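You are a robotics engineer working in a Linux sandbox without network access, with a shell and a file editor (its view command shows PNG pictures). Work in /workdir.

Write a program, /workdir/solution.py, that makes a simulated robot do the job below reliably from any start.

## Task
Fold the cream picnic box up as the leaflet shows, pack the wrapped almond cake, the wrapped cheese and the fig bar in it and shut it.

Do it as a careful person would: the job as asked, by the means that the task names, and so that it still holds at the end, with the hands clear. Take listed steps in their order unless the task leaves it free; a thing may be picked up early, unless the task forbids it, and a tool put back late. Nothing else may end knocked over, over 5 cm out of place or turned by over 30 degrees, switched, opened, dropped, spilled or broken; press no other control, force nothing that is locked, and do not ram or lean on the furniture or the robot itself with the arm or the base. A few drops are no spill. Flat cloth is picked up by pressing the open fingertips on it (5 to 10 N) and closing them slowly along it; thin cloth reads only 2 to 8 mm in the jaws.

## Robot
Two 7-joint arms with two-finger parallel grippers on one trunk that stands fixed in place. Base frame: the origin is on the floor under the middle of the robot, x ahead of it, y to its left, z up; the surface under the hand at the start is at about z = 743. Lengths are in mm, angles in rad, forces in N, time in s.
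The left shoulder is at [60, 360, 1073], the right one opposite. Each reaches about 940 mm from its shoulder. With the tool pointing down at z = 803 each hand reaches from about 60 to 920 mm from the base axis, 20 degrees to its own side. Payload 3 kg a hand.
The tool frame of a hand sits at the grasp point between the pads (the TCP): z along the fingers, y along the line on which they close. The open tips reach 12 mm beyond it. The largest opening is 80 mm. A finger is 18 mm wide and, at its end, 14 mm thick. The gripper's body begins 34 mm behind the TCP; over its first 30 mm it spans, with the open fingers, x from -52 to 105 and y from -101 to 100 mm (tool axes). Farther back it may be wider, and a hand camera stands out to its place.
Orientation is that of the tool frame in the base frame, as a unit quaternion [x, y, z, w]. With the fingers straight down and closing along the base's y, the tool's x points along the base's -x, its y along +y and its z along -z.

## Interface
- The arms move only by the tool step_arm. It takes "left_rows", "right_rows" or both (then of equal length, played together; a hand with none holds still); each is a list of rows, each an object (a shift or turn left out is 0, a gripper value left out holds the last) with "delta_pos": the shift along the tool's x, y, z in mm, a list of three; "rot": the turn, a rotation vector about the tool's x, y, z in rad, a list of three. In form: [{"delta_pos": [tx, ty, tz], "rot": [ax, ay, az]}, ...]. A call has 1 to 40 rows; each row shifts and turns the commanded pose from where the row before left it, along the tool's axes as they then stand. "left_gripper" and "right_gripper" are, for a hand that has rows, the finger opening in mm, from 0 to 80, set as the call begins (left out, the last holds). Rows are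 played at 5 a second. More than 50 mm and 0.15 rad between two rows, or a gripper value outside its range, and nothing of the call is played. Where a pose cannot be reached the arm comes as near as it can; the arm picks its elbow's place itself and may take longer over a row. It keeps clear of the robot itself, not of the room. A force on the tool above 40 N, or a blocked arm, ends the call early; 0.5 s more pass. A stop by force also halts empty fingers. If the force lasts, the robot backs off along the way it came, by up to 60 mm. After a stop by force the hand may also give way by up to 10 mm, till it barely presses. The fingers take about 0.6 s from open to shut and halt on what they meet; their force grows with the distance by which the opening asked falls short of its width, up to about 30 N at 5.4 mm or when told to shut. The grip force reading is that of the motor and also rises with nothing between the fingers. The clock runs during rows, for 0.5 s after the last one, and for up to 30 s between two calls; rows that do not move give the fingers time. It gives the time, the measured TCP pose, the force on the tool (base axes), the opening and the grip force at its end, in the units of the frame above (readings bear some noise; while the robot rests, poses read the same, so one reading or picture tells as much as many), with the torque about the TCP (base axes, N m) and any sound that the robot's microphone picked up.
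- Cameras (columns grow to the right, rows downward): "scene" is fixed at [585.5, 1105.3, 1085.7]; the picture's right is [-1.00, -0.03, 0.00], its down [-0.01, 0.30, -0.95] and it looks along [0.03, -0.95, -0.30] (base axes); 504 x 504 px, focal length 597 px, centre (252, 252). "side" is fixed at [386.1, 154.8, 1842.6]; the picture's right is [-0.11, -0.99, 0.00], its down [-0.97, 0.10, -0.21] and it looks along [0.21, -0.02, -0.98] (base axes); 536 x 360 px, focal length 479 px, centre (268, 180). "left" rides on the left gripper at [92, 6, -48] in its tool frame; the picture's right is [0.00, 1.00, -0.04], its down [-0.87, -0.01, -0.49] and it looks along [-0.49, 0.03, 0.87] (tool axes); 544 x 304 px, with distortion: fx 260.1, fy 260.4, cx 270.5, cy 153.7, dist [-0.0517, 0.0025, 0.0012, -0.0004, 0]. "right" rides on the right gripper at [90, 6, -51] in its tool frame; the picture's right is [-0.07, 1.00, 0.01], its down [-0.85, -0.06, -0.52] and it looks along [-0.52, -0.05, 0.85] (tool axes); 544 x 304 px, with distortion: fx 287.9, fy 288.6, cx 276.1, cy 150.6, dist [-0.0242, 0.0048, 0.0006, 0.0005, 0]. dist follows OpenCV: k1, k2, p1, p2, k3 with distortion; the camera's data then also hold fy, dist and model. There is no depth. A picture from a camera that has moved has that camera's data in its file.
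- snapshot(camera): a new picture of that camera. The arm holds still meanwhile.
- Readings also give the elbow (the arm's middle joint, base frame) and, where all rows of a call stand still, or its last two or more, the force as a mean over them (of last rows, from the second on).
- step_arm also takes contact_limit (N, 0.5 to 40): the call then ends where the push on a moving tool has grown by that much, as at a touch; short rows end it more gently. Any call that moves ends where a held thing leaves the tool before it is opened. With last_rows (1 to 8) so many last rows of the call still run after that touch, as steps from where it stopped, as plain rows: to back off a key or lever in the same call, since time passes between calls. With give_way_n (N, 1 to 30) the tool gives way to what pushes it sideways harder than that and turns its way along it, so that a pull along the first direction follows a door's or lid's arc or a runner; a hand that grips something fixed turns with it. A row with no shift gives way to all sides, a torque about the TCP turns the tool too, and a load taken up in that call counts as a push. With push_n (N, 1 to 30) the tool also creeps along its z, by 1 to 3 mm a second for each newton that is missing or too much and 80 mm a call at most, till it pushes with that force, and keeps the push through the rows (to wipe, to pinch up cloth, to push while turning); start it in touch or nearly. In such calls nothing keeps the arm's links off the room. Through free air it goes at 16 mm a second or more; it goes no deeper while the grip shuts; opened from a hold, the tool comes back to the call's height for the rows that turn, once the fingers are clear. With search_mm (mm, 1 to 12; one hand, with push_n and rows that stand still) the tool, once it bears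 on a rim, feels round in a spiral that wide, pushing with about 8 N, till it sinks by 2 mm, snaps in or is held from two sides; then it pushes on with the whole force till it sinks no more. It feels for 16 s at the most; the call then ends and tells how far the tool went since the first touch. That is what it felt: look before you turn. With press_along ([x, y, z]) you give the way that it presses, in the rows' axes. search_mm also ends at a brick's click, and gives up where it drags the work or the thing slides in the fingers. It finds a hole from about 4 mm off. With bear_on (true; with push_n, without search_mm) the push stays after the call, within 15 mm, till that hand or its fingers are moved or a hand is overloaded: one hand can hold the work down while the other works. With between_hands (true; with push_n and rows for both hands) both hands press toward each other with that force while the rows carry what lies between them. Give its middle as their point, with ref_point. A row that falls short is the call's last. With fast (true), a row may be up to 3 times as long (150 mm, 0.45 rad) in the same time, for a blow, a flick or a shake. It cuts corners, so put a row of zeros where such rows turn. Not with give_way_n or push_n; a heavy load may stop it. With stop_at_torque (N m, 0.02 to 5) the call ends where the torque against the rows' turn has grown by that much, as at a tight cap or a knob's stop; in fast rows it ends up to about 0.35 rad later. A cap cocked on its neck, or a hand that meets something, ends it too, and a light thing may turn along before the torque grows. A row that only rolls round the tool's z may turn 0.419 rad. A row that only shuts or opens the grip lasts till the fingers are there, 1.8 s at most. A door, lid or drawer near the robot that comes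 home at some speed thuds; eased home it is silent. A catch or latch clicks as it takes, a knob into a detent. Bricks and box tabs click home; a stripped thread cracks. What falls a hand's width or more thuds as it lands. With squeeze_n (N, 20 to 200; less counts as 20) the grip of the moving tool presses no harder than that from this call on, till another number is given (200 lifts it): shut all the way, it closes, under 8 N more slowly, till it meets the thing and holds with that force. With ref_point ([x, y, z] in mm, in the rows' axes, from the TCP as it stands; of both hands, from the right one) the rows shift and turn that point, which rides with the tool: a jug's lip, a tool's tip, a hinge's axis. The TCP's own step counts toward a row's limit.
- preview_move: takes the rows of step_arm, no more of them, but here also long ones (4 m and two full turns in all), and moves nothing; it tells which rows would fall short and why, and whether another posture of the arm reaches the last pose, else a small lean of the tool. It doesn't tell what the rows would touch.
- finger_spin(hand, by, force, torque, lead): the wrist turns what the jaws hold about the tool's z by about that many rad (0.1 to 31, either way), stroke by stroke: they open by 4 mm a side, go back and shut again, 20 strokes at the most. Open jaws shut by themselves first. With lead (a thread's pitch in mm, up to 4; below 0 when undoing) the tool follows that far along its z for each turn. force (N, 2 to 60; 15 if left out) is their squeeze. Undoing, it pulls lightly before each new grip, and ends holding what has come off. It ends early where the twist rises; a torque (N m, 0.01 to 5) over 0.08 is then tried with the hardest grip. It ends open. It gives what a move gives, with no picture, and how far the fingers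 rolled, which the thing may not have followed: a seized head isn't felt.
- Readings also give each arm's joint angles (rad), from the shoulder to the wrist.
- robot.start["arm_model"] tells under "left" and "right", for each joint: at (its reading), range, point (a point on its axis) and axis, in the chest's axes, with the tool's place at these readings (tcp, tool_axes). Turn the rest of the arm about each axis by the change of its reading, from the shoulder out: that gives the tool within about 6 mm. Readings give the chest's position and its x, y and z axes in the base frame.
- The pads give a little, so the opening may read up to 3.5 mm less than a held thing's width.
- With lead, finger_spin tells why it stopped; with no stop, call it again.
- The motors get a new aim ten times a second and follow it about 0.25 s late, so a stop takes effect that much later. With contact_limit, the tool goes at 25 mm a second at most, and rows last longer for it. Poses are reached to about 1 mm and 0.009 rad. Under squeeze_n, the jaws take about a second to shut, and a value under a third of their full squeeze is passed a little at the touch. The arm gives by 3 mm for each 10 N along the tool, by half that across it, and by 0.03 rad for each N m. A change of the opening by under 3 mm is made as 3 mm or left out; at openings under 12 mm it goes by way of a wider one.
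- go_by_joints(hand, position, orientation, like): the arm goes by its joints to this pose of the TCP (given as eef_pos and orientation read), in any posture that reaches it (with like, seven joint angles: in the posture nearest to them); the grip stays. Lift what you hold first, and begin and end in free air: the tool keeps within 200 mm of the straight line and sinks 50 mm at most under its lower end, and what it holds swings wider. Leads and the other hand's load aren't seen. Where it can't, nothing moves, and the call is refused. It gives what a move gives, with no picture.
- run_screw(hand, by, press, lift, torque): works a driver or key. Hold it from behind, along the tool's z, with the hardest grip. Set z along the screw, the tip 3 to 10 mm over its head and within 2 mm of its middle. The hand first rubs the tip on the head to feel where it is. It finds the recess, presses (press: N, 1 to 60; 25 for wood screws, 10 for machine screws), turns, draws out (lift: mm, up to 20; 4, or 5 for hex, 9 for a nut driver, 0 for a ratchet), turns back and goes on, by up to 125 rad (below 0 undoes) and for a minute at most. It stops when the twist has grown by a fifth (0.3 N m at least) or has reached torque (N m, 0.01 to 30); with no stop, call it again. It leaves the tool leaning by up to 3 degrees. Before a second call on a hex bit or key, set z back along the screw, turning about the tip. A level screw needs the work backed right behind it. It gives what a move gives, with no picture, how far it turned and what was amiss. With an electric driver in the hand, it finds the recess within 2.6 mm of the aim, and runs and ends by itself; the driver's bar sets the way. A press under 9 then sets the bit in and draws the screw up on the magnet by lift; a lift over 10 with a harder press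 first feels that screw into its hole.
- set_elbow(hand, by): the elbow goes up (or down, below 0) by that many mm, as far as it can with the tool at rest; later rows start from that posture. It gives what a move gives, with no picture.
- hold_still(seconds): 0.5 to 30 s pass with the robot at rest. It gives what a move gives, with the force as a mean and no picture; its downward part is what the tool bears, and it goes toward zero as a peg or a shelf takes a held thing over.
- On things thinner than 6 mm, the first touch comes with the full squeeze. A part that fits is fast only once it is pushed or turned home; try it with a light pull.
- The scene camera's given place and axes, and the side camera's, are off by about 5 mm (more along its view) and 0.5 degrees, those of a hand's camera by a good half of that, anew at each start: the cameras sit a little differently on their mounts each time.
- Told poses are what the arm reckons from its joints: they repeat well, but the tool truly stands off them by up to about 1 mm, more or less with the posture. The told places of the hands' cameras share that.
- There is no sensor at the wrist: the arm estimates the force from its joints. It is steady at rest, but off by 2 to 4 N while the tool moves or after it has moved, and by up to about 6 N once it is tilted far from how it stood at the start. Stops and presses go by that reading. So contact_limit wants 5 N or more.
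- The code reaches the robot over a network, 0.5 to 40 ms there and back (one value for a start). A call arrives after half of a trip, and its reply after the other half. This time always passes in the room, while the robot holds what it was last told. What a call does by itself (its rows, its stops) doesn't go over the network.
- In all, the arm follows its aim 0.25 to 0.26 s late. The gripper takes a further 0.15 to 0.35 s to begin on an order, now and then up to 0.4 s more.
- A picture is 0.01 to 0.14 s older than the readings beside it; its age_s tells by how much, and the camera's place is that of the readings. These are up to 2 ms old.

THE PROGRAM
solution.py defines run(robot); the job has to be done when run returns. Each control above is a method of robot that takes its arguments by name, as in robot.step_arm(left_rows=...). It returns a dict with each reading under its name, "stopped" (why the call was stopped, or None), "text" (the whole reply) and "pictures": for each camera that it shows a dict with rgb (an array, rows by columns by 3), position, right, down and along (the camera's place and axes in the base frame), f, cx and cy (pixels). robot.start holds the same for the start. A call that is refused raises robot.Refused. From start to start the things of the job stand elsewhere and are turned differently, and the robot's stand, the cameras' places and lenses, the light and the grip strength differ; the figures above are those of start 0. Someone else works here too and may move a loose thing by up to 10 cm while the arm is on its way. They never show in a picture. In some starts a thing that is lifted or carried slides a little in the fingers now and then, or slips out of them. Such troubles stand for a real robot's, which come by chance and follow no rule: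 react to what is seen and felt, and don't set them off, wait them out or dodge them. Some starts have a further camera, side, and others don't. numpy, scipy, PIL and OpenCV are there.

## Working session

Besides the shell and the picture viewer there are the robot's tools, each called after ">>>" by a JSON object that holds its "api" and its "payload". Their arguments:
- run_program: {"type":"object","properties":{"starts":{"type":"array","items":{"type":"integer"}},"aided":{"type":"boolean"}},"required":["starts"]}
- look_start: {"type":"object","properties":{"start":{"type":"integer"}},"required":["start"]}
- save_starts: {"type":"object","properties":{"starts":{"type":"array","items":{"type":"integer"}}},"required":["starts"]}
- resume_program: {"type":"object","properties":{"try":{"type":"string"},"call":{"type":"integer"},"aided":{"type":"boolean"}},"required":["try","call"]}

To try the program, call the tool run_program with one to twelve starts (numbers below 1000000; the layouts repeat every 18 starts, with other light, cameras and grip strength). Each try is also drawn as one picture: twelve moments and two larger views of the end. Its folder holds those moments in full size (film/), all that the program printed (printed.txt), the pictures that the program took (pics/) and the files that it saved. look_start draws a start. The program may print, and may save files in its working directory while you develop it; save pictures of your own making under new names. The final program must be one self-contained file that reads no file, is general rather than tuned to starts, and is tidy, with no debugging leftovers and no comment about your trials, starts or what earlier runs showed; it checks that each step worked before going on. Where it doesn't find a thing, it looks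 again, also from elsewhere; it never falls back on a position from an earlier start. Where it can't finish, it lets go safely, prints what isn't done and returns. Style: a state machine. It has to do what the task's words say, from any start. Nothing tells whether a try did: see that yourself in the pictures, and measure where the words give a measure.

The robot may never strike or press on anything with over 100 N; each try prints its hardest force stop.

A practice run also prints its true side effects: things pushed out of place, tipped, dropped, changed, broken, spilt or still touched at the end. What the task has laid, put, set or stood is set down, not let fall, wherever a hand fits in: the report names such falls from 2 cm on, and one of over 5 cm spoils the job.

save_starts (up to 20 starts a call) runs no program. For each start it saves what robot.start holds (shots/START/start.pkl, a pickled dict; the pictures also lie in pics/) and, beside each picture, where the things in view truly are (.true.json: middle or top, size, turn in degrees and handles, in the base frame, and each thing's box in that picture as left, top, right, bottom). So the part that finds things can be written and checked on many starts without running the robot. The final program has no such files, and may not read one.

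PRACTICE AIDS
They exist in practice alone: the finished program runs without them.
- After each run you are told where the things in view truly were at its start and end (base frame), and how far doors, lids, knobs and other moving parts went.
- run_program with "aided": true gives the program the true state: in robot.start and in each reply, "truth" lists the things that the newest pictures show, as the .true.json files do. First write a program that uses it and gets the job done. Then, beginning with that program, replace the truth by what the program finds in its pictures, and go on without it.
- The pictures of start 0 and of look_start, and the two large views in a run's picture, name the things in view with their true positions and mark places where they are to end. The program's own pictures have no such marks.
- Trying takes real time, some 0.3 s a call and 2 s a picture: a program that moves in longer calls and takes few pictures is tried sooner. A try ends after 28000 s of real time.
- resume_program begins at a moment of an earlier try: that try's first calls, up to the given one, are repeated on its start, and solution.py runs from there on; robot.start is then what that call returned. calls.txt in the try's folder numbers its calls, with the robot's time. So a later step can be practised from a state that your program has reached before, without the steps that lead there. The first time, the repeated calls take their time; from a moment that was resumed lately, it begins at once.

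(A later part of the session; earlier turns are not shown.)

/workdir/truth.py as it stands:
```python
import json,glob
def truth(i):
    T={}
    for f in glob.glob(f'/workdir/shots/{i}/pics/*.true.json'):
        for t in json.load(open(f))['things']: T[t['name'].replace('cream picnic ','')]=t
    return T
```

```bash
cd /workdir && ls && cat src/a_head.py && cat src/b_vision.py && cat v1.py
```

```text
b.py
cam.py
e.sh
e1.py
f1.py
f2.py
g1.py
g2.py
g3.py
h1.py
kin.py
l.sh
lib0.py
lib1.py
ortho_all.py
pics
runs
s1.py
s2.py
s3.py
s4.py
shots
solution.py
src
start0
t.py
t1.py
t10.py
t11.py
t12.py
t2.py
t3.py
t4.py
t5.py
t6.py
t7.py
t8.py
t9.py
truth.py
v
v1.py
w1.py
"""Fold the cream picnic box, pack the three foods into it and shut it.

Lengths are in mm, angles in degrees, forces in N. The box frame has its origin on the table under the
middle of the floor panel, y toward the lid and z up. The job is the state machine in class Job.
"""
import re

import cv2
import numpy as np
from scipy.ndimage import gaussian_filter1d, map_coordinates
from scipy.optimize import least_squares
from scipy.spatial.transform import Rotation

LEFT, RIGHT, SCENE = "left", "right", "scene"
HANDS = (LEFT, RIGHT)
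X, Y, Z = UPRIGHT = np.eye(3)
DOWN = np.diag([-1.0, 1.0, -1.0])
TIP = (0, 0, 12)        # the middle of the fingertips, in tool axes
FINGER_HALF = 8.6       # half a fingertip's width
SHOULDER = {LEFT: np.array([60.0, 360.0]), RIGHT: np.array([60.0, -360.0])}
NOMINAL_TABLE = 743.0


class Setback(Exception):
    """A move was stopped, or a check found that a step has not worked."""


# ---------------------------------------------------------------- geometry

def sind(angle):
    return np.sin(np.radians(angle))


def cosd(angle):
    return np.cos(np.radians(angle))


def rot(axis, angle):
    return cv2.Rodrigues(np.asarray(axis, float) * np.radians(angle))[0]


def rotvec(turn):
    return Rotation.from_matrix(turn).as_rotvec()


def wrap(angle, middle=0.0, period=360.0):
    return (angle - middle + period / 2) % period + middle - period / 2


def sweep(first, last, step):
    """Even steps from first to last, none longer than step."""
    return np.linspace(first, last, int(np.ceil(abs(last - first) / step)) + 1)


class Frame:
    """A level frame: an origin and a turn about the vertical."""

    def __init__(self, origin, yaw):
        self.origin, self.yaw, self.axes = np.array(origin, float), float(yaw), rot(Z, yaw)

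    def world(self, points):
        return self.origin + np.asarray(points, float) @ self.axes.T

    def local(self, points):
        return (np.asarray(points, float) - self.origin) @ self.axes

    def pose(self, point, turn=UPRIGHT, tool_point=TIP):
        """The TCP pose that puts tool_point at point, with the downward hand turned by turn."""
        axes = self.axes @ turn @ DOWN
        return self.world(point) - axes @ np.asarray(tool_point, float), axes

    def toward(self, place, share=1.0):
        """This frame, moved by that share of the way to place = (x, y, yaw)."""
        goal = np.array([place[0], place[1], self.origin[2]])
        return Frame(self.origin + share * (goal - self.origin), self.yaw + share * (place[2] - self.yaw))


# ---------------------------------------------------------------- the box

CARD = 3.0                                  # thickness; the creases lie half way up
SIDE_X, SIDE_DEPTH, EAR_Y = 96.5, 51.5, 98.0
WING_X, WING_DEPTH = 91.5, 43.7
FRONT_Y, TOP_Y, INNER_Y = -101.6, -152.5, -159.3
BACK_Y, LID_Y, FLAP_Y = 101.5, 152.4, 345.5
RIM_Y = -98.2                               # the middle of the doubled front wall


def cut_pattern():
    """The flat blank: {panel: (parent, point on its crease, direction away from the crease, outline)}."""
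    def strip(half0, y0, half1, y1):
        return [(-half0, y0), (half0, y0), (half1, y1), (-half1, y1)]

    panels = {
        "floor": (None, None, None, strip(SIDE_X, FRONT_Y, SIDE_X, BACK_Y)),
        "front": ("floor", (0, FRONT_Y), -Y, strip(99, FRONT_Y, 99, TOP_Y)),
        "top": ("front", (0, TOP_Y), -Y, strip(95, TOP_Y, 95, INNER_Y)),
        "inner": ("top", (0, INNER_Y), -Y, strip(95, INNER_Y, 91.5, -210)),
        "back": ("floor", (0, BACK_Y), Y, strip(97, BACK_Y, 97, LID_Y)),
        "lid": ("back", (0, LID_Y), Y, strip(WING_X, LID_Y, WING_X, FLAP_Y)),
        "flap": ("lid", (0, FLAP_Y), Y, strip(88, FLAP_Y, 76, 388)),
    }
    wing = [(157, 0), (158, 9), (163, 18), (173, 28), (187, 37), (203, 45), (320, 45), (337, 0)]
    for side, s in (("near", -1), ("far", 1)):
        x0, x1 = s * SIDE_X, s * (SIDE_X + SIDE_DEPTH)
        panels[side + " side"] = ("floor", (x0, 0), s * X, [(x0, -EAR_Y), (x1, -EAR_Y), (x1, EAR_Y), (x0, EAR_Y)])
        panels[side + " wing"] = ("lid", (s * WING_X, 0), s * X, [(s * (WING_X + r), y) for y, r in wing])
        for end, e, tip in (("front", -1, 160), ("back", 1, 155)):
            ear = [(100, EAR_Y), (146, EAR_Y), (146, tip - 20), (136, tip), (100, tip)]
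            panels[f"{side} {end} ear"] = (side + " side", (0, e * EAR_Y), e * Y, [(s * x, e * y) for x, y in ear])
    return panels


PANELS = cut_pattern()


def folded(panel, points, folds):
    """Where points of a panel of the flat blank lie in the box frame, for these crease angles."""
    points = np.asarray(points, float)
    while PANELS[panel][0]:
        parent, crease, outward, _ = PANELS[panel]
        if folds.get(panel):
            pivot = np.array([*crease, CARD / 2])
            points = pivot + (points - pivot) @ rot((outward[1], -outward[0], 0), folds[panel]).T
        panel = parent
    return points


def along_outline(outline, spacing):
    """Points along a polygon, and the direction of the edge at each."""
    points, directions = [], []
    corners = np.asarray(outline, float)
    for a, b in zip(corners, np.roll(corners, -1, 0)):
        length = np.linalg.norm(b - a)
        count = max(1, int(length / spacing))
        points += [a + (b - a) * (i + 0.5) / count for i in range(count)]
        directions += [(b - a) / length] * count
    return np.array(points), np.array(directions)


def at_height(points, z):
    points = np.asarray(points, float)
    return np.column_stack([points, np.broadcast_to(z, len(points))])


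# ---------------------------------------------------------------- vision

def lookup(image, pixels):
    """The image's values at these pixels; NaN outside the picture."""
    pixels = np.nan_to_num(pixels, nan=-9.0)
    return map_coordinates(image, [pixels[..., 1], pixels[..., 0]], order=1, cval=np.nan)


def unit_normals(steps):
    normals = np.stack([steps[..., 1], -steps[..., 0]], -1)
    return normals / (np.linalg.norm(normals, axis=-1, keepdims=True) + 1e-9)


class View:
    """A picture with its camera. mounts holds each camera's shift and turn against its told place."""

    def __init__(self, camera, picture, mounts):
        self.camera, self.mounts = camera, mounts
        self.rgb = np.asarray(picture["rgb"], np.float32)
        self.position = np.array(picture["position"], float)
        self.axes = np.array([picture["right"], picture["down"], picture["along"]], float).T
        self.focal = np.array([picture["f"], picture.get("fy") or picture["f"]], float)
        self.centre = np.array([picture["cx"], picture["cy"]], float) - 0.5
        self.distortion = picture["dist"] if picture.get("dist") is not None else np.zeros(5)
        smooth = cv2.GaussianBlur(self.rgb, (0, 0), 1.0) + 10
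        self.warmth = np.log(smooth[..., 0] / smooth[..., 2])      # the card is warmer than the table

    def placement(self):
        mount = self.mounts[self.camera]
        return self.position + self.axes @ mount[:3], self.axes @ rot(mount[3:], 1)

    def project(self, points):
        position, axes = self.placement()
        seen = (points - position) @ axes
        depth = np.where(seen[..., 2] > 5, seen[..., 2], np.nan)
        x, y = seen[..., 0] / depth, seen[..., 1] / depth
        k1, k2, p1, p2, k3 = self.distortion
        r2 = np.minimum(x * x + y * y, 2.5)
        gain = 1 + r2 * (k1 + r2 * (k2 + r2 * k3))
        bent = [x * gain + 2 * p1 * x * y + p2 * (r2 + 2 * x * x), y * gain + p1 * (r2 + 2 * y * y) + 2 * p2 * x * y]
        return self.centre + self.focal * np.stack(bent, -1)

    def cover(self, solids):
        """The part of the picture that these convex solids cover."""
        mask = np.zeros(self.rgb.shape[:2], np.uint8)
        for corners in solids:
            pixels = self.project(corners)
            pixels = pixels[np.isfinite(pixels).all(1)]
            if len(pixels) > 2:
                hull = cv2.convexHull(np.round(np.clip(pixels, -3000, 3000) * 8).astype(np.int32))
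                cv2.fillConvexPoly(mask, hull, 1, shift=3)
        return mask.astype(np.float32)


class Silhouette:
    """The points on the card's edges that a view shows against the background."""

    def __init__(self, view, frame, folds, spacing=7):
        def pixels(panel, points):
            return view.project(frame.world(folded(panel, points, folds)))

        mask = view.cover(frame.world(folded(name, np.vstack([at_height(p[3], 0), at_height(p[3], CARD)]), folds))
                          for name, p in PANELS.items())
        self.view, self.points, self.directions = view, {}, {}
        for name, panel in PANELS.items():
            points, directions = along_outline(panel[3], spacing)
            lower, upper = pixels(name, at_height(points, 0)), pixels(name, at_height(points, CARD))
            normals = unit_normals(pixels(name, at_height(points + directions, 0)) - lower)
            kept, ways = [], []
            for sign in (1, -1):
                on_top = np.sum((upper - lower) * normals, 1) * sign > 0
                edge = np.where(on_top[:, None], upper, lower)
                inside, near, far = (lookup(mask, edge + sign * d * normals) for d in (-3, 2, 6))
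                free = (inside > 0.9) & (near < 0.1) & (far < 0.1)
                kept.append(at_height(points, CARD * on_top)[free])
                ways.append(at_height(sign * directions, 0)[free])
            self.points[name], self.directions[name] = np.vstack(kept), np.vstack(ways)
        self.panel = np.concatenate([[name] * len(points) for name, points in self.points.items()])
        self.normals = unit_normals(self.pixels(frame, folds, 1) - self.pixels(frame, folds))
        self.found = None

    def local(self, folds, ahead=0):
        return np.vstack([folded(name, points + ahead * self.directions[name], folds)
                          for name, points in self.points.items()])

    def pixels(self, frame, folds, ahead=0):
        return self.view.project(frame.world(self.local(folds, ahead)))

    def search(self, frame, folds, reach):
        """Look for the card's edge within reach pixels of each point."""
        start = self.pixels(frame, folds)
        offsets = np.arange(-reach - 3, reach + 3.1, 0.5)
        lines = start[:, None] + offsets[:, None] * self.normals[:, None]
        beside = unit_normals(self.normals)[:, None]
        red, blue = (sum(lookup(self.view.rgb[..., c], lines + d * beside) for d in (-1.2, 0, 1.2)) + 15 for c in (0, 2))
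        ratio = np.min(gaussian_filter1d(red, 3, axis=1) / gaussian_filter1d(blue, 3, axis=1), 1, keepdims=True)
        card = (red - ratio * blue) / np.max(red, 1, keepdims=True)
        where, steepness = steepest_fall(card, offsets)
        self.found = start + np.where((steepness > 0.025) & (abs(where) <= reach), where, np.nan)[:, None] * self.normals

    def misses(self, frame, folds):
        return np.sum((self.found - self.pixels(frame, folds)) * self.normals, 1)


def steepest_fall(profiles, offsets):
    """For each profile: the offset at which it falls most steeply, and that slope."""
    step = offsets[1] - offsets[0]
    slope = np.nan_to_num(-gaussian_filter1d(profiles, 2, axis=1, order=1, mode="nearest") / step)
    peak = np.argmax(slope[:, 1:-1], 1) + 1
    before, top, after = (slope[np.arange(len(slope)), peak + i] for i in (-1, 0, 1))
    return offsets[peak] + step * np.clip((after - before) / (2 * (2 * top - before - after) + 1e-9), -1, 1), top


def scan_for_box(view, frame, folds, shift, turn):
    """The frame, within that shift and turn of the given one, in which the box's outline fits a view best."""
    outline = Silhouette(view, frame, folds, spacing=14)
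    points, ahead = outline.local(folds), outline.local(folds, 1)
    steps = sweep(-shift, shift, 12)
    origins = frame.origin + np.array([(x, y, 0) for x in steps for y in steps])
    best = (-np.inf, frame)
    for yaw in frame.yaw + sweep(-turn, turn, 4):
        turned = Frame(frame.origin, yaw)
        normals = unit_normals(view.project(turned.world(ahead)) - view.project(turned.world(points)))
        pixels = view.project(origins[:, None] + points @ turned.axes.T)
        contrast = lookup(view.warmth, pixels - 4 * normals) - lookup(view.warmth, pixels + 4 * normals)
        scores = np.clip(np.nan_to_num(contrast), -0.2, 0.2).sum(1)
        if scores.max() > best[0]:
            best = (scores.max(), Frame(origins[scores.argmax()], yaw))
    return best[1]


class Sighting:
    """The box's frame and the angles of its loose creases, fitted to the card's outline in some views.

    With table_doubt (mm) the table's height and the cameras' mounts are fitted as well."""

    def __init__(self, views, frame, folds, loose=(), table_doubt=None, reaches=(12, 6, 3)):
        self.frame, self.folds = frame, dict(folds)
        mounts = views[0].mounts
        cameras = sorted({view.camera for view in views}) if table_doubt else []
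        doubts = [300, 300, table_doubt or 0.01, 90] + [15] * len(loose)
        for camera in cameras:
            doubts += [5, 5, 8, 0.5, 0.5, 0.5] if camera == SCENE else [3, 3, 4, 0.3, 0.3, 0.3]
        doubts = np.array(doubts, float)
        state = np.concatenate([np.zeros(4 + len(loose))] + [mounts[camera] for camera in cameras])

        def residuals(values):
            self.frame = Frame(frame.origin + values[:3], frame.yaw + values[3])
            self.folds.update({name: folds.get(name, 0) + change for name, change in zip(loose, values[4:])})
            mounts.update(zip(cameras, values[4 + len(loose):].reshape(-1, 6)))
            misses = np.nan_to_num(np.concatenate([o.misses(self.frame, self.folds) for o in self.outlines]))
            return np.concatenate([0.7 * misses / (1 + (misses / slack) ** 2) ** 0.4, values / doubts])

        for reach in reaches:
            slack = reach / 3
            self.outlines = [Silhouette(view, self.frame, self.folds) for view in views]
            for outline in self.outlines:
                outline.search(self.frame, self.folds, reach)
            state = least_squares(residuals, state, method="lm", x_scale=np.minimum(doubts, 3), ftol=1e-4).x
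            residuals(state)

    def agreement(self, *panels):
        """The share of the outline (of these panels, or of all) that lies where the fit puts it."""
        hits = np.concatenate([(abs(o.misses(self.frame, self.folds)) < 1.6)[np.isin(o.panel, panels or list(PANELS))]
                               for o in self.outlines])
        return hits.sum() / max(len(hits), 8)

import pickle,time,sys
exec(open('src/a_head.py').read()+open('src/b_vision.py').read())
from truth import truth
np.set_printoptions(precision=1,suppress=True,linewidth=200)
for i in list(range(19))+[21,26,34,35,39,44,1001,1002,5003]:
    s=pickle.load(open(f'shots/{i}/start.pkl','rb')); m={c:np.zeros(6) for c in (LEFT,RIGHT,SCENE)}
    V={c:View(c,s['pictures'][c],m) for c in m}; t=truth(i)['box']; t0=time.time()
    f=scan_for_box(V[SCENE],Frame((570,190,743),0),{},240,88); t1=time.time()
    S=Sighting([V[SCENE]],f,{}); a=S.agreement()
    S2=Sighting([V[SCENE],V[LEFT]],S.frame,{},table_doubt=10,reaches=(30,12,6,3))
    e=lambda f:np.r_[f.origin-t['centre']+(0,0,1.7),f.yaw-t['yaw']]
    cam=[Rotation.from_quat(s[h+'_orientation']).as_matrix().T@(V[h].position-s[h+'_eef_pos']) for h in HANDS]
    tilt=[round(np.degrees(np.arccos(-V[h].axes[2,2]))) for h in HANDS]
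    F=Frame(t['centre'],t['yaw']); n=F.world((-153,0,0))[:2]-SHOULDER[LEFT]; fa=F.world((153,0,0))[:2]-SHOULDER[LEFT]
    print(i,e(S.frame),f'{a:.2f}',e(S2.frame),f'{S2.agreement():.2f} {t1-t0:.1f}s {time.time()-t1:.1f}s',*[c.round().astype(int) for c in cam],tilt,round((n[0]*fa[1]-n[1]*fa[0])/np.linalg.norm(fa)))
```

```bash
cd /workdir && cat lib1.py && cat b.py && cat l.sh e.sh
```

```text
import numpy as np, cv2, pickle
from scipy.spatial.transform import Rotation as Rot
def unit(v):
    v=np.asarray(v,float); return v/np.linalg.norm(v)
def rot(axis,deg): return Rot.from_rotvec(unit(axis)*np.radians(deg)).as_matrix()
def rvec(R): return Rot.from_matrix(R).as_rotvec()
sind=lambda a:np.sin(np.radians(a))
cosd=lambda a:np.cos(np.radians(a))
X,Y,Z=np.eye(3); I3=np.eye(3)
DOWN=np.diag([-1.,1.,-1.]); L,R_='left','right'; TIP=(0,0,12)
SHORT={'left side':'L','right side':'R','left front ear':'LF','right front ear':'RF','left back ear':'LB','right back ear':'RB','front wall':'F','wall top':'T','inner wall':'I','back wall':'B','lid':'Lid','left lid wing':'LW','right lid wing':'RW','lid flap':'Fl'}
def tr(r): return {t['name'].replace('cream picnic box ',''):t for t in r.get('truth',[])}
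class Quit(Exception): pass
class Dev:
    strict=True
    def __init__(s,robot):
        np.set_printoptions(precision=1,suppress=True,linewidth=200)
        s.r=robot; s.last=dict(robot.start); s.cmd={}; s.sync(); s.n=0; s.shorts=0; s.trace=[]
        s.f=open('log.txt','w'); s.pt={L:TIP,R_:TIP}; s.shown={}; s.O=np.zeros(3); s.B=I3; s.pics=[]
        if RESUME:
            s.n=RESUME['n']; s.cmd={h:(np.array(p),np.array(R)) for h,(p,R) in RESUME['cmd'].items()}; s.O=np.array(RESUME['O']); s.B=np.array(RESUME['B'])
        if 'cream picnic box' not in tr(s.last): s.look()
        if not RESUME:
            s.O[2]=tr(s.last)['cream picnic box']['centre'][2]-1.7; s.fine()
    def call(s,name,**k):
        s.last={**s.last,'stopped':None,**getattr(s.r,name)(**k)}; s.n+=1
        t=s.last.get('text','')
        for ln in t.split('\n'):
            if any(w in ln for w in ('click','thud','crack','sound','short','heard')): s.say('  TEXT',s.n,ln[:260])
        if 'short by' in t and name=='step_arm':
            s.shorts+=1
            for h in (L,R_):
                if h+'_rows' in k: s.cmd[h]=s.pose(h)
        if s.last['stopped']: s.say('  STOP',s.n,s.last['stopped'][11:85].split(';')[0]); s.sync()
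        s.trace.append(dict(n=s.n,cmd=dict(s.cmd),O=s.O.copy(),B=s.B.copy(),last={k:v for k,v in s.last.items() if k!='pictures'}))
        if s.shorts>2 or s.last['stopped'] and s.strict and 'held thing' not in s.last['stopped']: raise Quit
        return s.last
    def end(s):
        pickle.dump(s.trace,open('trace.pkl','wb'))
        if s.pics: pickle.dump(s.pics,open('shots.pkl','wb'))
    def pose(s,h): return np.array(s.last[h+'_eef_pos'],float),Rot.from_quat(s.last[h+'_orientation']).as_matrix()
    def sync(s):
        for h in (L,R_): s.cmd[h]=s.pose(h)
    def play(s,paths,**k):
        n=len(next(iter(paths.values())))
        for a in range(0,n,40):
            args=dict(k)
            for h,P in paths.items():
                rows=[]; p0,R0=s.cmd[h]
                for p,R in P[a:a+40]:
                    rows.append({'delta_pos':(R0.T@(p-p0)).tolist(),'rot':rvec(R0.T@R).tolist()}); p0,R0=p,R
                args[h+'_rows']=rows; s.cmd[h]=(p0,R0)
            if s.call('step_arm',**args)['stopped']: return False
        return True
    def rows(s,h,pts,step,ang):
        p0,R0=s.cmd[h]; out=[]
        for p,R in pts:
            rv=rvec(R0.T@R); n=max(1,int(np.ceil(np.linalg.norm(p-p0)/step)),int(np.ceil(np.linalg.norm(rv)/ang)))
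            out+=[(p0+(p-p0)*i/n,R0@Rot.from_rotvec(rv*i/n).as_matrix()) for i in range(1,n+1)]; p0,R0=p,R
        return out
    def go(s,h,*pts,step=40,ang=0.14,gap=None,**k):
        if gap is not None: k[h+'_gripper']=gap
        return s.play({h:s.rows(h,pts,step,ang)},**k)
    def both(s,l,r,step=40,ang=0.14,**k):
        a=s.rows(L,l,step,ang); b=s.rows(R_,r,step,ang); n=max(len(a),len(b))
        return s.play({L:a+a[-1:]*(n-len(a)),R_:b+b[-1:]*(n-len(b))},**k)
    def P(s,x,y,z,R=I3,pt=TIP):
        R=s.B@R@DOWN; return s.O+s.B@np.array([x,y,z])-R@np.array(pt),R
    def tip(s,h,pt=None):
        p,R=s.pose(h); return s.B.T@(p+R@np.array(s.pt[h] if pt is None else pt)-s.O)
    def force(s,h): return s.B.T@s.last[h+'_ft_force']
    def ang(s,k):
        T=tr(s.last); return next((T[n]['now'] for n,v in SHORT.items() if v==k and n in T),None)
    def state(s,full=False):
        T=tr(s.last); o=[]
        d={v:f"{T[k]['now']:.0f}".replace('-0','0') for k,v in SHORT.items() if k in T}
        b=T.get('cream picnic box')
        if b: d['box']=f"{[int(x) for x in b['centre']]}/{b['yaw']:.0f}/{b['tilt']}".replace(' ','')
        for k,v in d.items():
            if v!=s.shown.get(k,'0') or (full and v!='0'): o.append(k+'='+v)
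            s.shown[k]=v
        return ' '.join(o)
    def log(s,t,hs='lr',full=False):
        f=lambda v:','.join(f'{x:.1f}' for x in v); g=lambda v:','.join(f'{x:.0f}' for x in v)
        s.say(s.n,t,*[f"{h[0].upper()}({f(s.tip(h))}) F({g(s.force(h))})" for h in (L,R_) if h[0] in hs],s.state(full))
    def say(s,*a): print(*a,file=s.f,flush=True)
    def off(s,h,d):
        p,R=s.cmd[h]; return p+s.B@np.array(d,float),R
    def grip(s,h,gap,**k): s.play({h:[s.cmd[h]]},**{h+'_gripper':gap},**k)
    def look(s,c='scene',keep=False):
        s.call('snapshot',camera=c)
        if keep: s.pics.append(dict(s.last['pictures'][c],truth=tr(s.last),n=s.n,cam=c))
    def fine(s):
        T=tr(s.last); M={'left side':(-96.5,0),'right side':(96.5,0),'front wall':(0,-101.6),'back wall':(0,101.5)}
        m=[(0,0)]+[v for k,v in M.items() if k in T]; w=[T['cream picnic box']['centre'][:2]]+[T[k]['pivot'][:2] for k in M if k in T]
        m=np.array(m)@[1,1j]; w=np.array(w)@[1,1j]; y=T['cream picnic box']['yaw']
        if len(m)>2:
            d=(np.degrees(np.angle(np.sum((w-w.mean())*np.conj(m-m.mean()))))-y+180)%360-180; y+=np.clip(d,-.5,.5)
        o=w.mean()-np.exp(1j*np.radians(y))*m.mean(); s.O[:2]=o.real,o.imag; s.B=rot(Z,y)
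def run(robot):
    A=Dev(robot)
    try: main(A,A.P)
    except Quit: A.log('quit')
    finally: A.end()
import sys,pickle,glob,numpy as np
# b.py files... [@try:call]
src=[a for a in sys.argv[1:] if a[0]!='@']; res=None
for a in sys.argv[1:]:
    if a[0]=='@':
        t,c=a[1:].split(':'); d=glob.glob(f'runs/{int(t):03d}_*')[0]
        e=[e for e in pickle.load(open(d+'/trace.pkl','rb')) if e['n']==int(c)][0]
        res=dict(n=e['n'],cmd={h:(p.tolist(),R.tolist()) for h,(p,R) in e['cmd'].items()},O=e['O'].tolist(),B=e['B'].tolist()); print(d)
open('solution.py','w').write(f'RESUME={res!r}\n'+''.join(open(f).read() for f in ['lib1.py']+src))
cd /workdir; date; d=$(ls -d runs/* | tail -1); echo $d; cut -c1-420 $d/log.txt
cd /workdir; d=$(ls -d runs/* | tail -${1:-1} | head -1); python3 -c "
from PIL import Image
im=Image.open('$d/film.png'); im.crop((0,600,1280,1000)).save('v/e.png')"
```

```bash
cd /workdir && for f in s4.py e1.py f1.py f2.py; do echo "#### $f"; cat $f; done
```

```text
#### s4.py
CM=np.array([[.527,0,.12],[0,.5,0],[.12,0,.45]])
def sides(A,home=(530,250),hy=5):
    P=A.P; A.pt={L:(8.6,0,12),R_:(-8.6,0,12)}; z0={L:0,R_:0}
    def Q(h,x,z,t=0,yaw=0,roll=0,fy=0,up=0,N=0,V=0):
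        sg=1 if h==L else -1; d=CM@(-sg*N,0,-V)
        return P(sg*x+d[0],fy,z+z0[h]+d[2],rot(Z,sg*yaw)@rot(Y,sg*t)@rot(X,roll),(sg*8.6,fy,12-up))
    def sym(*pts,**k): A.both([Q(L,*p) for p in pts],[Q(R_,*p) for p in pts],**k)
    def arc(a,up,t,rest=0,extra=5):
        x=96.5+51.5*cosd(a)+1.5*sind(a); z=1.5+51.5*sind(a)-1.5*cosd(a)
        return (x,z,t,0,0,0,up,min(24,min(330,15*(a-rest))/(z-1.5)+extra*cosd(a)),extra*sind(a))
    A.go(L,Q(L,156,160),Q(L,156,60),gap=80); A.go(R_,Q(R_,180,120),Q(R_,156,60),gap=80)
    sym((153,25,-2.5),(153,12,-2.5),(153,5,-2.5)); sym((153,-2,-2.5),step=2); A.log('table')
    for h in z0: z0[h]=A.tip(h)[2]
    sym((153,0.5,-2.5),(148,0.5,-2.5),(147.5,0.9,-2.5,0,0,0,0,6),step=1.5)
    hold=(147.5,6,-2.5,0,0,0,0,6)
    sym(hold,step=1.5); A.log('lift')
    O,B=A.O.copy(),A.B; w=np.degrees(rvec(B)[2]); n=int(max(np.linalg.norm(O[:2]-home)/10,abs(w-hy)/2))+1; l=[];r=[]
    for u in np.linspace(0,1,n+1)[1:]:
        A.O[:2]=O[:2]+u*(home-O[:2]); A.B=rot(Z,w+u*(hy-w)); l.append(Q(L,*hold)); r.append(Q(R_,*hold))
    A.play({L:l,R_:r}); A.log('carried')
    sym((147.5,6,-2.5,3,0,42,0,7),(147.5,28,-2.5,3,15,42,0,7),(147.5,28,-2.5,0,15,42,0,7),(147.5,20,-2.5,-3,15,-42,14,8),
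        (147.5,28,-2.5,-3,-7,-42,14,8),(147.5,28,-2.5,0,-7,-42,14,8),(147.5,20,-8,0,0,0,12,9),step=4,ang=.04); A.log('level')
    sym((147.5,16,-8,0,0,0,12,16),arc(18,12,-8),step=1.5); A.log('buckle')
    sym(*[arc(a,12,min(0,-8+(a-20)/3)) for a in range(20,63,3)]); A.log('arc')
    def path(a,f=1,up=13):
        r=51.5 if a<=90 else 51.5-up; F=f*300/r
        x=96.5+r*cosd(a)+1.5*sind(a); z=1.5+r*sind(a)-1.5*cosd(a)
        if a<=90: return (x,z,0,0,0,0,up,F/sind(a)+2*f*cosd(a),2*f)
        return (x,z,min(18,(a-90)*.8),0,0,0,0,F*sind(a)+2*f*cosd(a),-F*cosd(a)+2*f*sind(a))
    top=130
    sym(*[path(a) for a in range(66,top+1,4)]); A.call('hold_still',seconds=4); A.log('held')
    sym(*[path(a,max(0,1-(top-a)/35)) for a in np.linspace(top,62,9)]); A.log(f"rel t={A.last['t']}",'')
def main(A,P):
    sides(A)
#### e1.py
LEAN=10
def wall_grip(A,sg,y,w,back=0,r=27,lift=0):
    Rw=rot(Y,sg*LEAN); p=np.array([sg*96.5,y,1.5+lift])+Rw@(0,0,r)
    return A.P(*p,Rw@rot(X,-back)@rot(Z,w))
def pinch(A,h,sg,y,w,back):
    A.go(h,wall_grip(A,sg,y,w,back,110),gap=40); A.go(h,wall_grip(A,sg,y,w,back),step=15); A.grip(h,0); A.log('pinch',h[0])
def unpinch(A,h):
    A.grip(h,40); p,R=A.cmd[h]; A.go(h,(p-R[:,2]*40,R),(p-R[:,2]*40+Z*60,R),step=20)
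def ear(A,h,sx,sy,w,tops=(125,)):
    R=rot(X,-sy*10)@rot(Z,w)
    def Q(a,dz=0,s=36,rad=15):
        p=np.array([sx*96.5,sy*98,1.5])+rot(Y,sx*LEAN)@(sx*(-s*sind(a)+rad*cosd(a)),sy*(s*cosd(a)+rad*sind(a)),36)
        return A.P(p[0],p[1],30+dz,R)
    A.go(h,Q(-25,60),gap=0); A.go(h,Q(-25),step=20); a0=-25
    for top in tops:
        A.go(h,*[Q(a) for a in np.arange(top,a0,-8)[::-1]]); A.call('hold_still',seconds=2); A.log(f'ear{top}'); a0=top
    A.go(h,*[Q(a) for a in np.linspace(top,50,7)],Q(50,70),step=20); A.log('rel','')
def ears(A):
    P=A.P; A.pt={L:TIP,R_:TIP}
    A.both([A.off(L,(15,0,0)),P(150,130,130)],[A.off(R_,(-15,0,0)),P(-140,-60,130)])
    pinch(A,R_,-1,-60,90,-10)
    ear(A,L,1,1,-90,(120,135,145,155,165)); ear(A,L,-1,1,-90)
    unpinch(A,R_); A.go(R_,P(-120,-150,130,rot(Z,90)))
    pinch(A,L,1,60,-90,15)
    ear(A,R_,-1,-1,90); ear(A,R_,1,-1,90)
def main(A,P):
    ears(A)
#### f1.py
def wall_grip(A,sg,y,w,back=0,r=27,lift=0,lean=10):
    Rw=rot(Y,sg*lean); p=np.array([sg*96.5,y,1.5+lift])+Rw@(0,0,r)
    return A.P(*p,Rw@rot(X,-back)@rot(Z,w))
def front(A,x=55):
    P=A.P; A.pt={L:TIP,R_:(0,-40,12)}
    G=lambda lift,lean=10:wall_grip(A,1,60,-90,15,27,lift,lean)
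    def pad(y,z,t,up=16): return P(x,y,z,rot(X,t),(0,-40,12-up))
    A.go(R_,P(x,-170,130,rot(Z,45)),pad(-230,100,25),gap=80)
    A.go(L,G(32),step=6)
    A.go(R_,pad(-230,26,25),step=15); A.go(R_,pad(-211,26,25),step=5); A.log('under')
    arc=lambda a,r=107:pad(-101.6-r*cosd(a)-1.5*sind(a),1.5+r*sind(a)-1.5*cosd(a),25)
    A.both([G(l) for l in np.linspace(32,0,8)],[arc(a,109) for a in np.linspace(14,22,8)])
    A.go(R_,*[arc(a) for a in range(25,98,4)]); A.log('arc97'); A.call('hold_still',seconds=3)
    A.go(R_,*[arc(a,108) for a in range(90,45,-6)],pad(-185,80,25)); A.log('rel','')
    A.go(R_,pad(-185,150,15))
def roll(A):
    P=A.P; G=lambda lift,lean=10:wall_grip(A,1,60,-90,15,27,lift,lean)
    A.pt[R_]=(-8.6,-40,12)
    def S(xo,y,z,t): return P(xo+69.3*cosd(t),y,z,rot(Z,60)@rot(X,-t),(-8.6,-40,12))
    A.both([G(0,1)],[S(-128,-200,150,20),S(-128,-200,70,20)],step=25)
    A.go(R_,*[S(-128,-108-109*cosd(a),109*sind(a)-14,np.interp(a,(50,80),(20,37))) for a in range(50,96,5)]); A.log('up')
    A.go(R_,S(-98.8,-100,95,37),step=5); A.log('wall')
    def over(a,r):
        z=52.4+r*cosd(a)+1.5*sind(a)
        return S(-98.8,-101.6+r*sind(a)-1.5*cosd(a),z,max(10,np.degrees(np.arcsin((z-46)/80))))
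    for b in (35,65,95):
        A.go(R_,*[over(a,np.interp(a,(60,95),(43,54))) for a in range(b-24,b+1,6)]); A.log(f'over{b}')
    A.pt[R_]=(0,-46.5,12)
    def C(x,y,z,w,t=0): return P(x,y,z,rot(Z,w)@rot(X,-t),(0,-46.5,12))
    A.go(R_,C(-32,-54,42,60,5),C(-36,-56,34,60),step=4); A.log('down')
    A.go(R_,C(-52,-56,34,75),C(-52,-56,34,150),C(-52,-59,34,180),step=4); A.log('swung')
    A.pt[R_]=TIP; Q=lambda y,z:P(-52,y,z,rot(Z,180))
    A.go(R_,Q(-98.2,30),step=3,gap=50); A.go(R_,Q(-98.2,20),step=4); A.log('gap50')
    for g in (25,14,9):
        A.grip(R_,g); A.log(f"gap{g} {A.last['right_finger_gap']}")
    A.call('hold_still',seconds=3); A.grip(R_,50); A.log('open','',True)
def main(A,P):
    front(A); roll(A)
#### f2.py
def wall_grip(A,sg,y,w,back=0,r=27,lift=0,lean=10):
    Rw=rot(Y,sg*lean); p=np.array([sg*96.5,y,1.5+lift])+Rw@(0,0,r)
    return A.P(*p,Rw@rot(X,-back)@rot(Z,w))
def roll(A,w=40):
    P=A.P; G=lambda lift,lean=10:wall_grip(A,1,60,-90,15,27,lift,lean)
    A.pt[R_]=(-8.6,-40,12)
    def S(xo,y,z,t): return P(xo+80*sind(w)*cosd(t),y,z,rot(Z,w)@rot(X,-t),(-8.6,-40,12))
    A.both([G(0,1)],[S(-128,-205,150,20),S(-128,-205,70,20)],step=25)
    A.go(R_,*[S(-128,-110-109*cosd(a),109*sind(a)-14,np.interp(a,(50,80),(20,37))) for a in range(50,91,5)],S(-128,-106,95,37)); A.log('up')
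    A.go(R_,S(-99,-104,95,37),step=5); A.log('wall')
    def over(a,r):
        z=52.4+r*cosd(a)+1.5*sind(a)
        return S(-99.3,-101.6+r*sind(a)-1.5*cosd(a),z,max(2,np.degrees(np.arcsin((z-46)/80))))
    A.go(R_,*[over(a,np.interp(a,(50,95),(43,55))) for a in range(6,103,6)]); A.log('over')
    A.pt[R_]=(0,-46.5,12); p,R=A.cmd[R_]; x,y,z=A.B.T@(p+R@A.pt[R_]-A.O)
    def C(w,g=80,y=y,z=z): return P(x,y,z,rot(Z,w),(0,-g/2-6.5,12))
    A.go(R_,C(110)); A.log('half'); A.go(R_,C(180)); A.log('swung')
    for g in np.linspace(80,y-6.5+104.5,7)[1:]:
        A.go(R_,C(180,g),gap=g)
    A.log(f'gap{g:.1f}'); yc=y-6.5-g/2
    A.pt[R_]=TIP; A.strict=False
    def Q(y,z,t): return P(x,y,z,rot(X,t)@rot(Z,180))
    A.go(R_,Q(yc-2,32,-6),step=3); A.log('down')
    A.go(R_,Q(-94,24,-10),gap=30); A.go(R_,Q(-96,17,-12),step=3); A.log('gap30')
    A.go(R_,*[Q(-99,17,-12)]*3,gap=0); A.log(f"gap {A.last['right_finger_gap']}")
    for y,z,t in ((-98,17.5,-8),(-97,18,-4),(-97,18.5,0),(-97,19,5),(-97,19,9),(-98,18,0),(-100,17,-5),(-98,17,0)):
        A.go(R_,Q(y,z,t),ang=.02,gap=0); A.log(f"t{t} {A.last['right_finger_gap']}")
    A.call('hold_still',seconds=3); A.grip(R_,70); A.log('open','',True)
    A.go(R_,Q(-98.2,90,0),step=8); A.log('up','')
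def main(A,P):
    roll(A)
```

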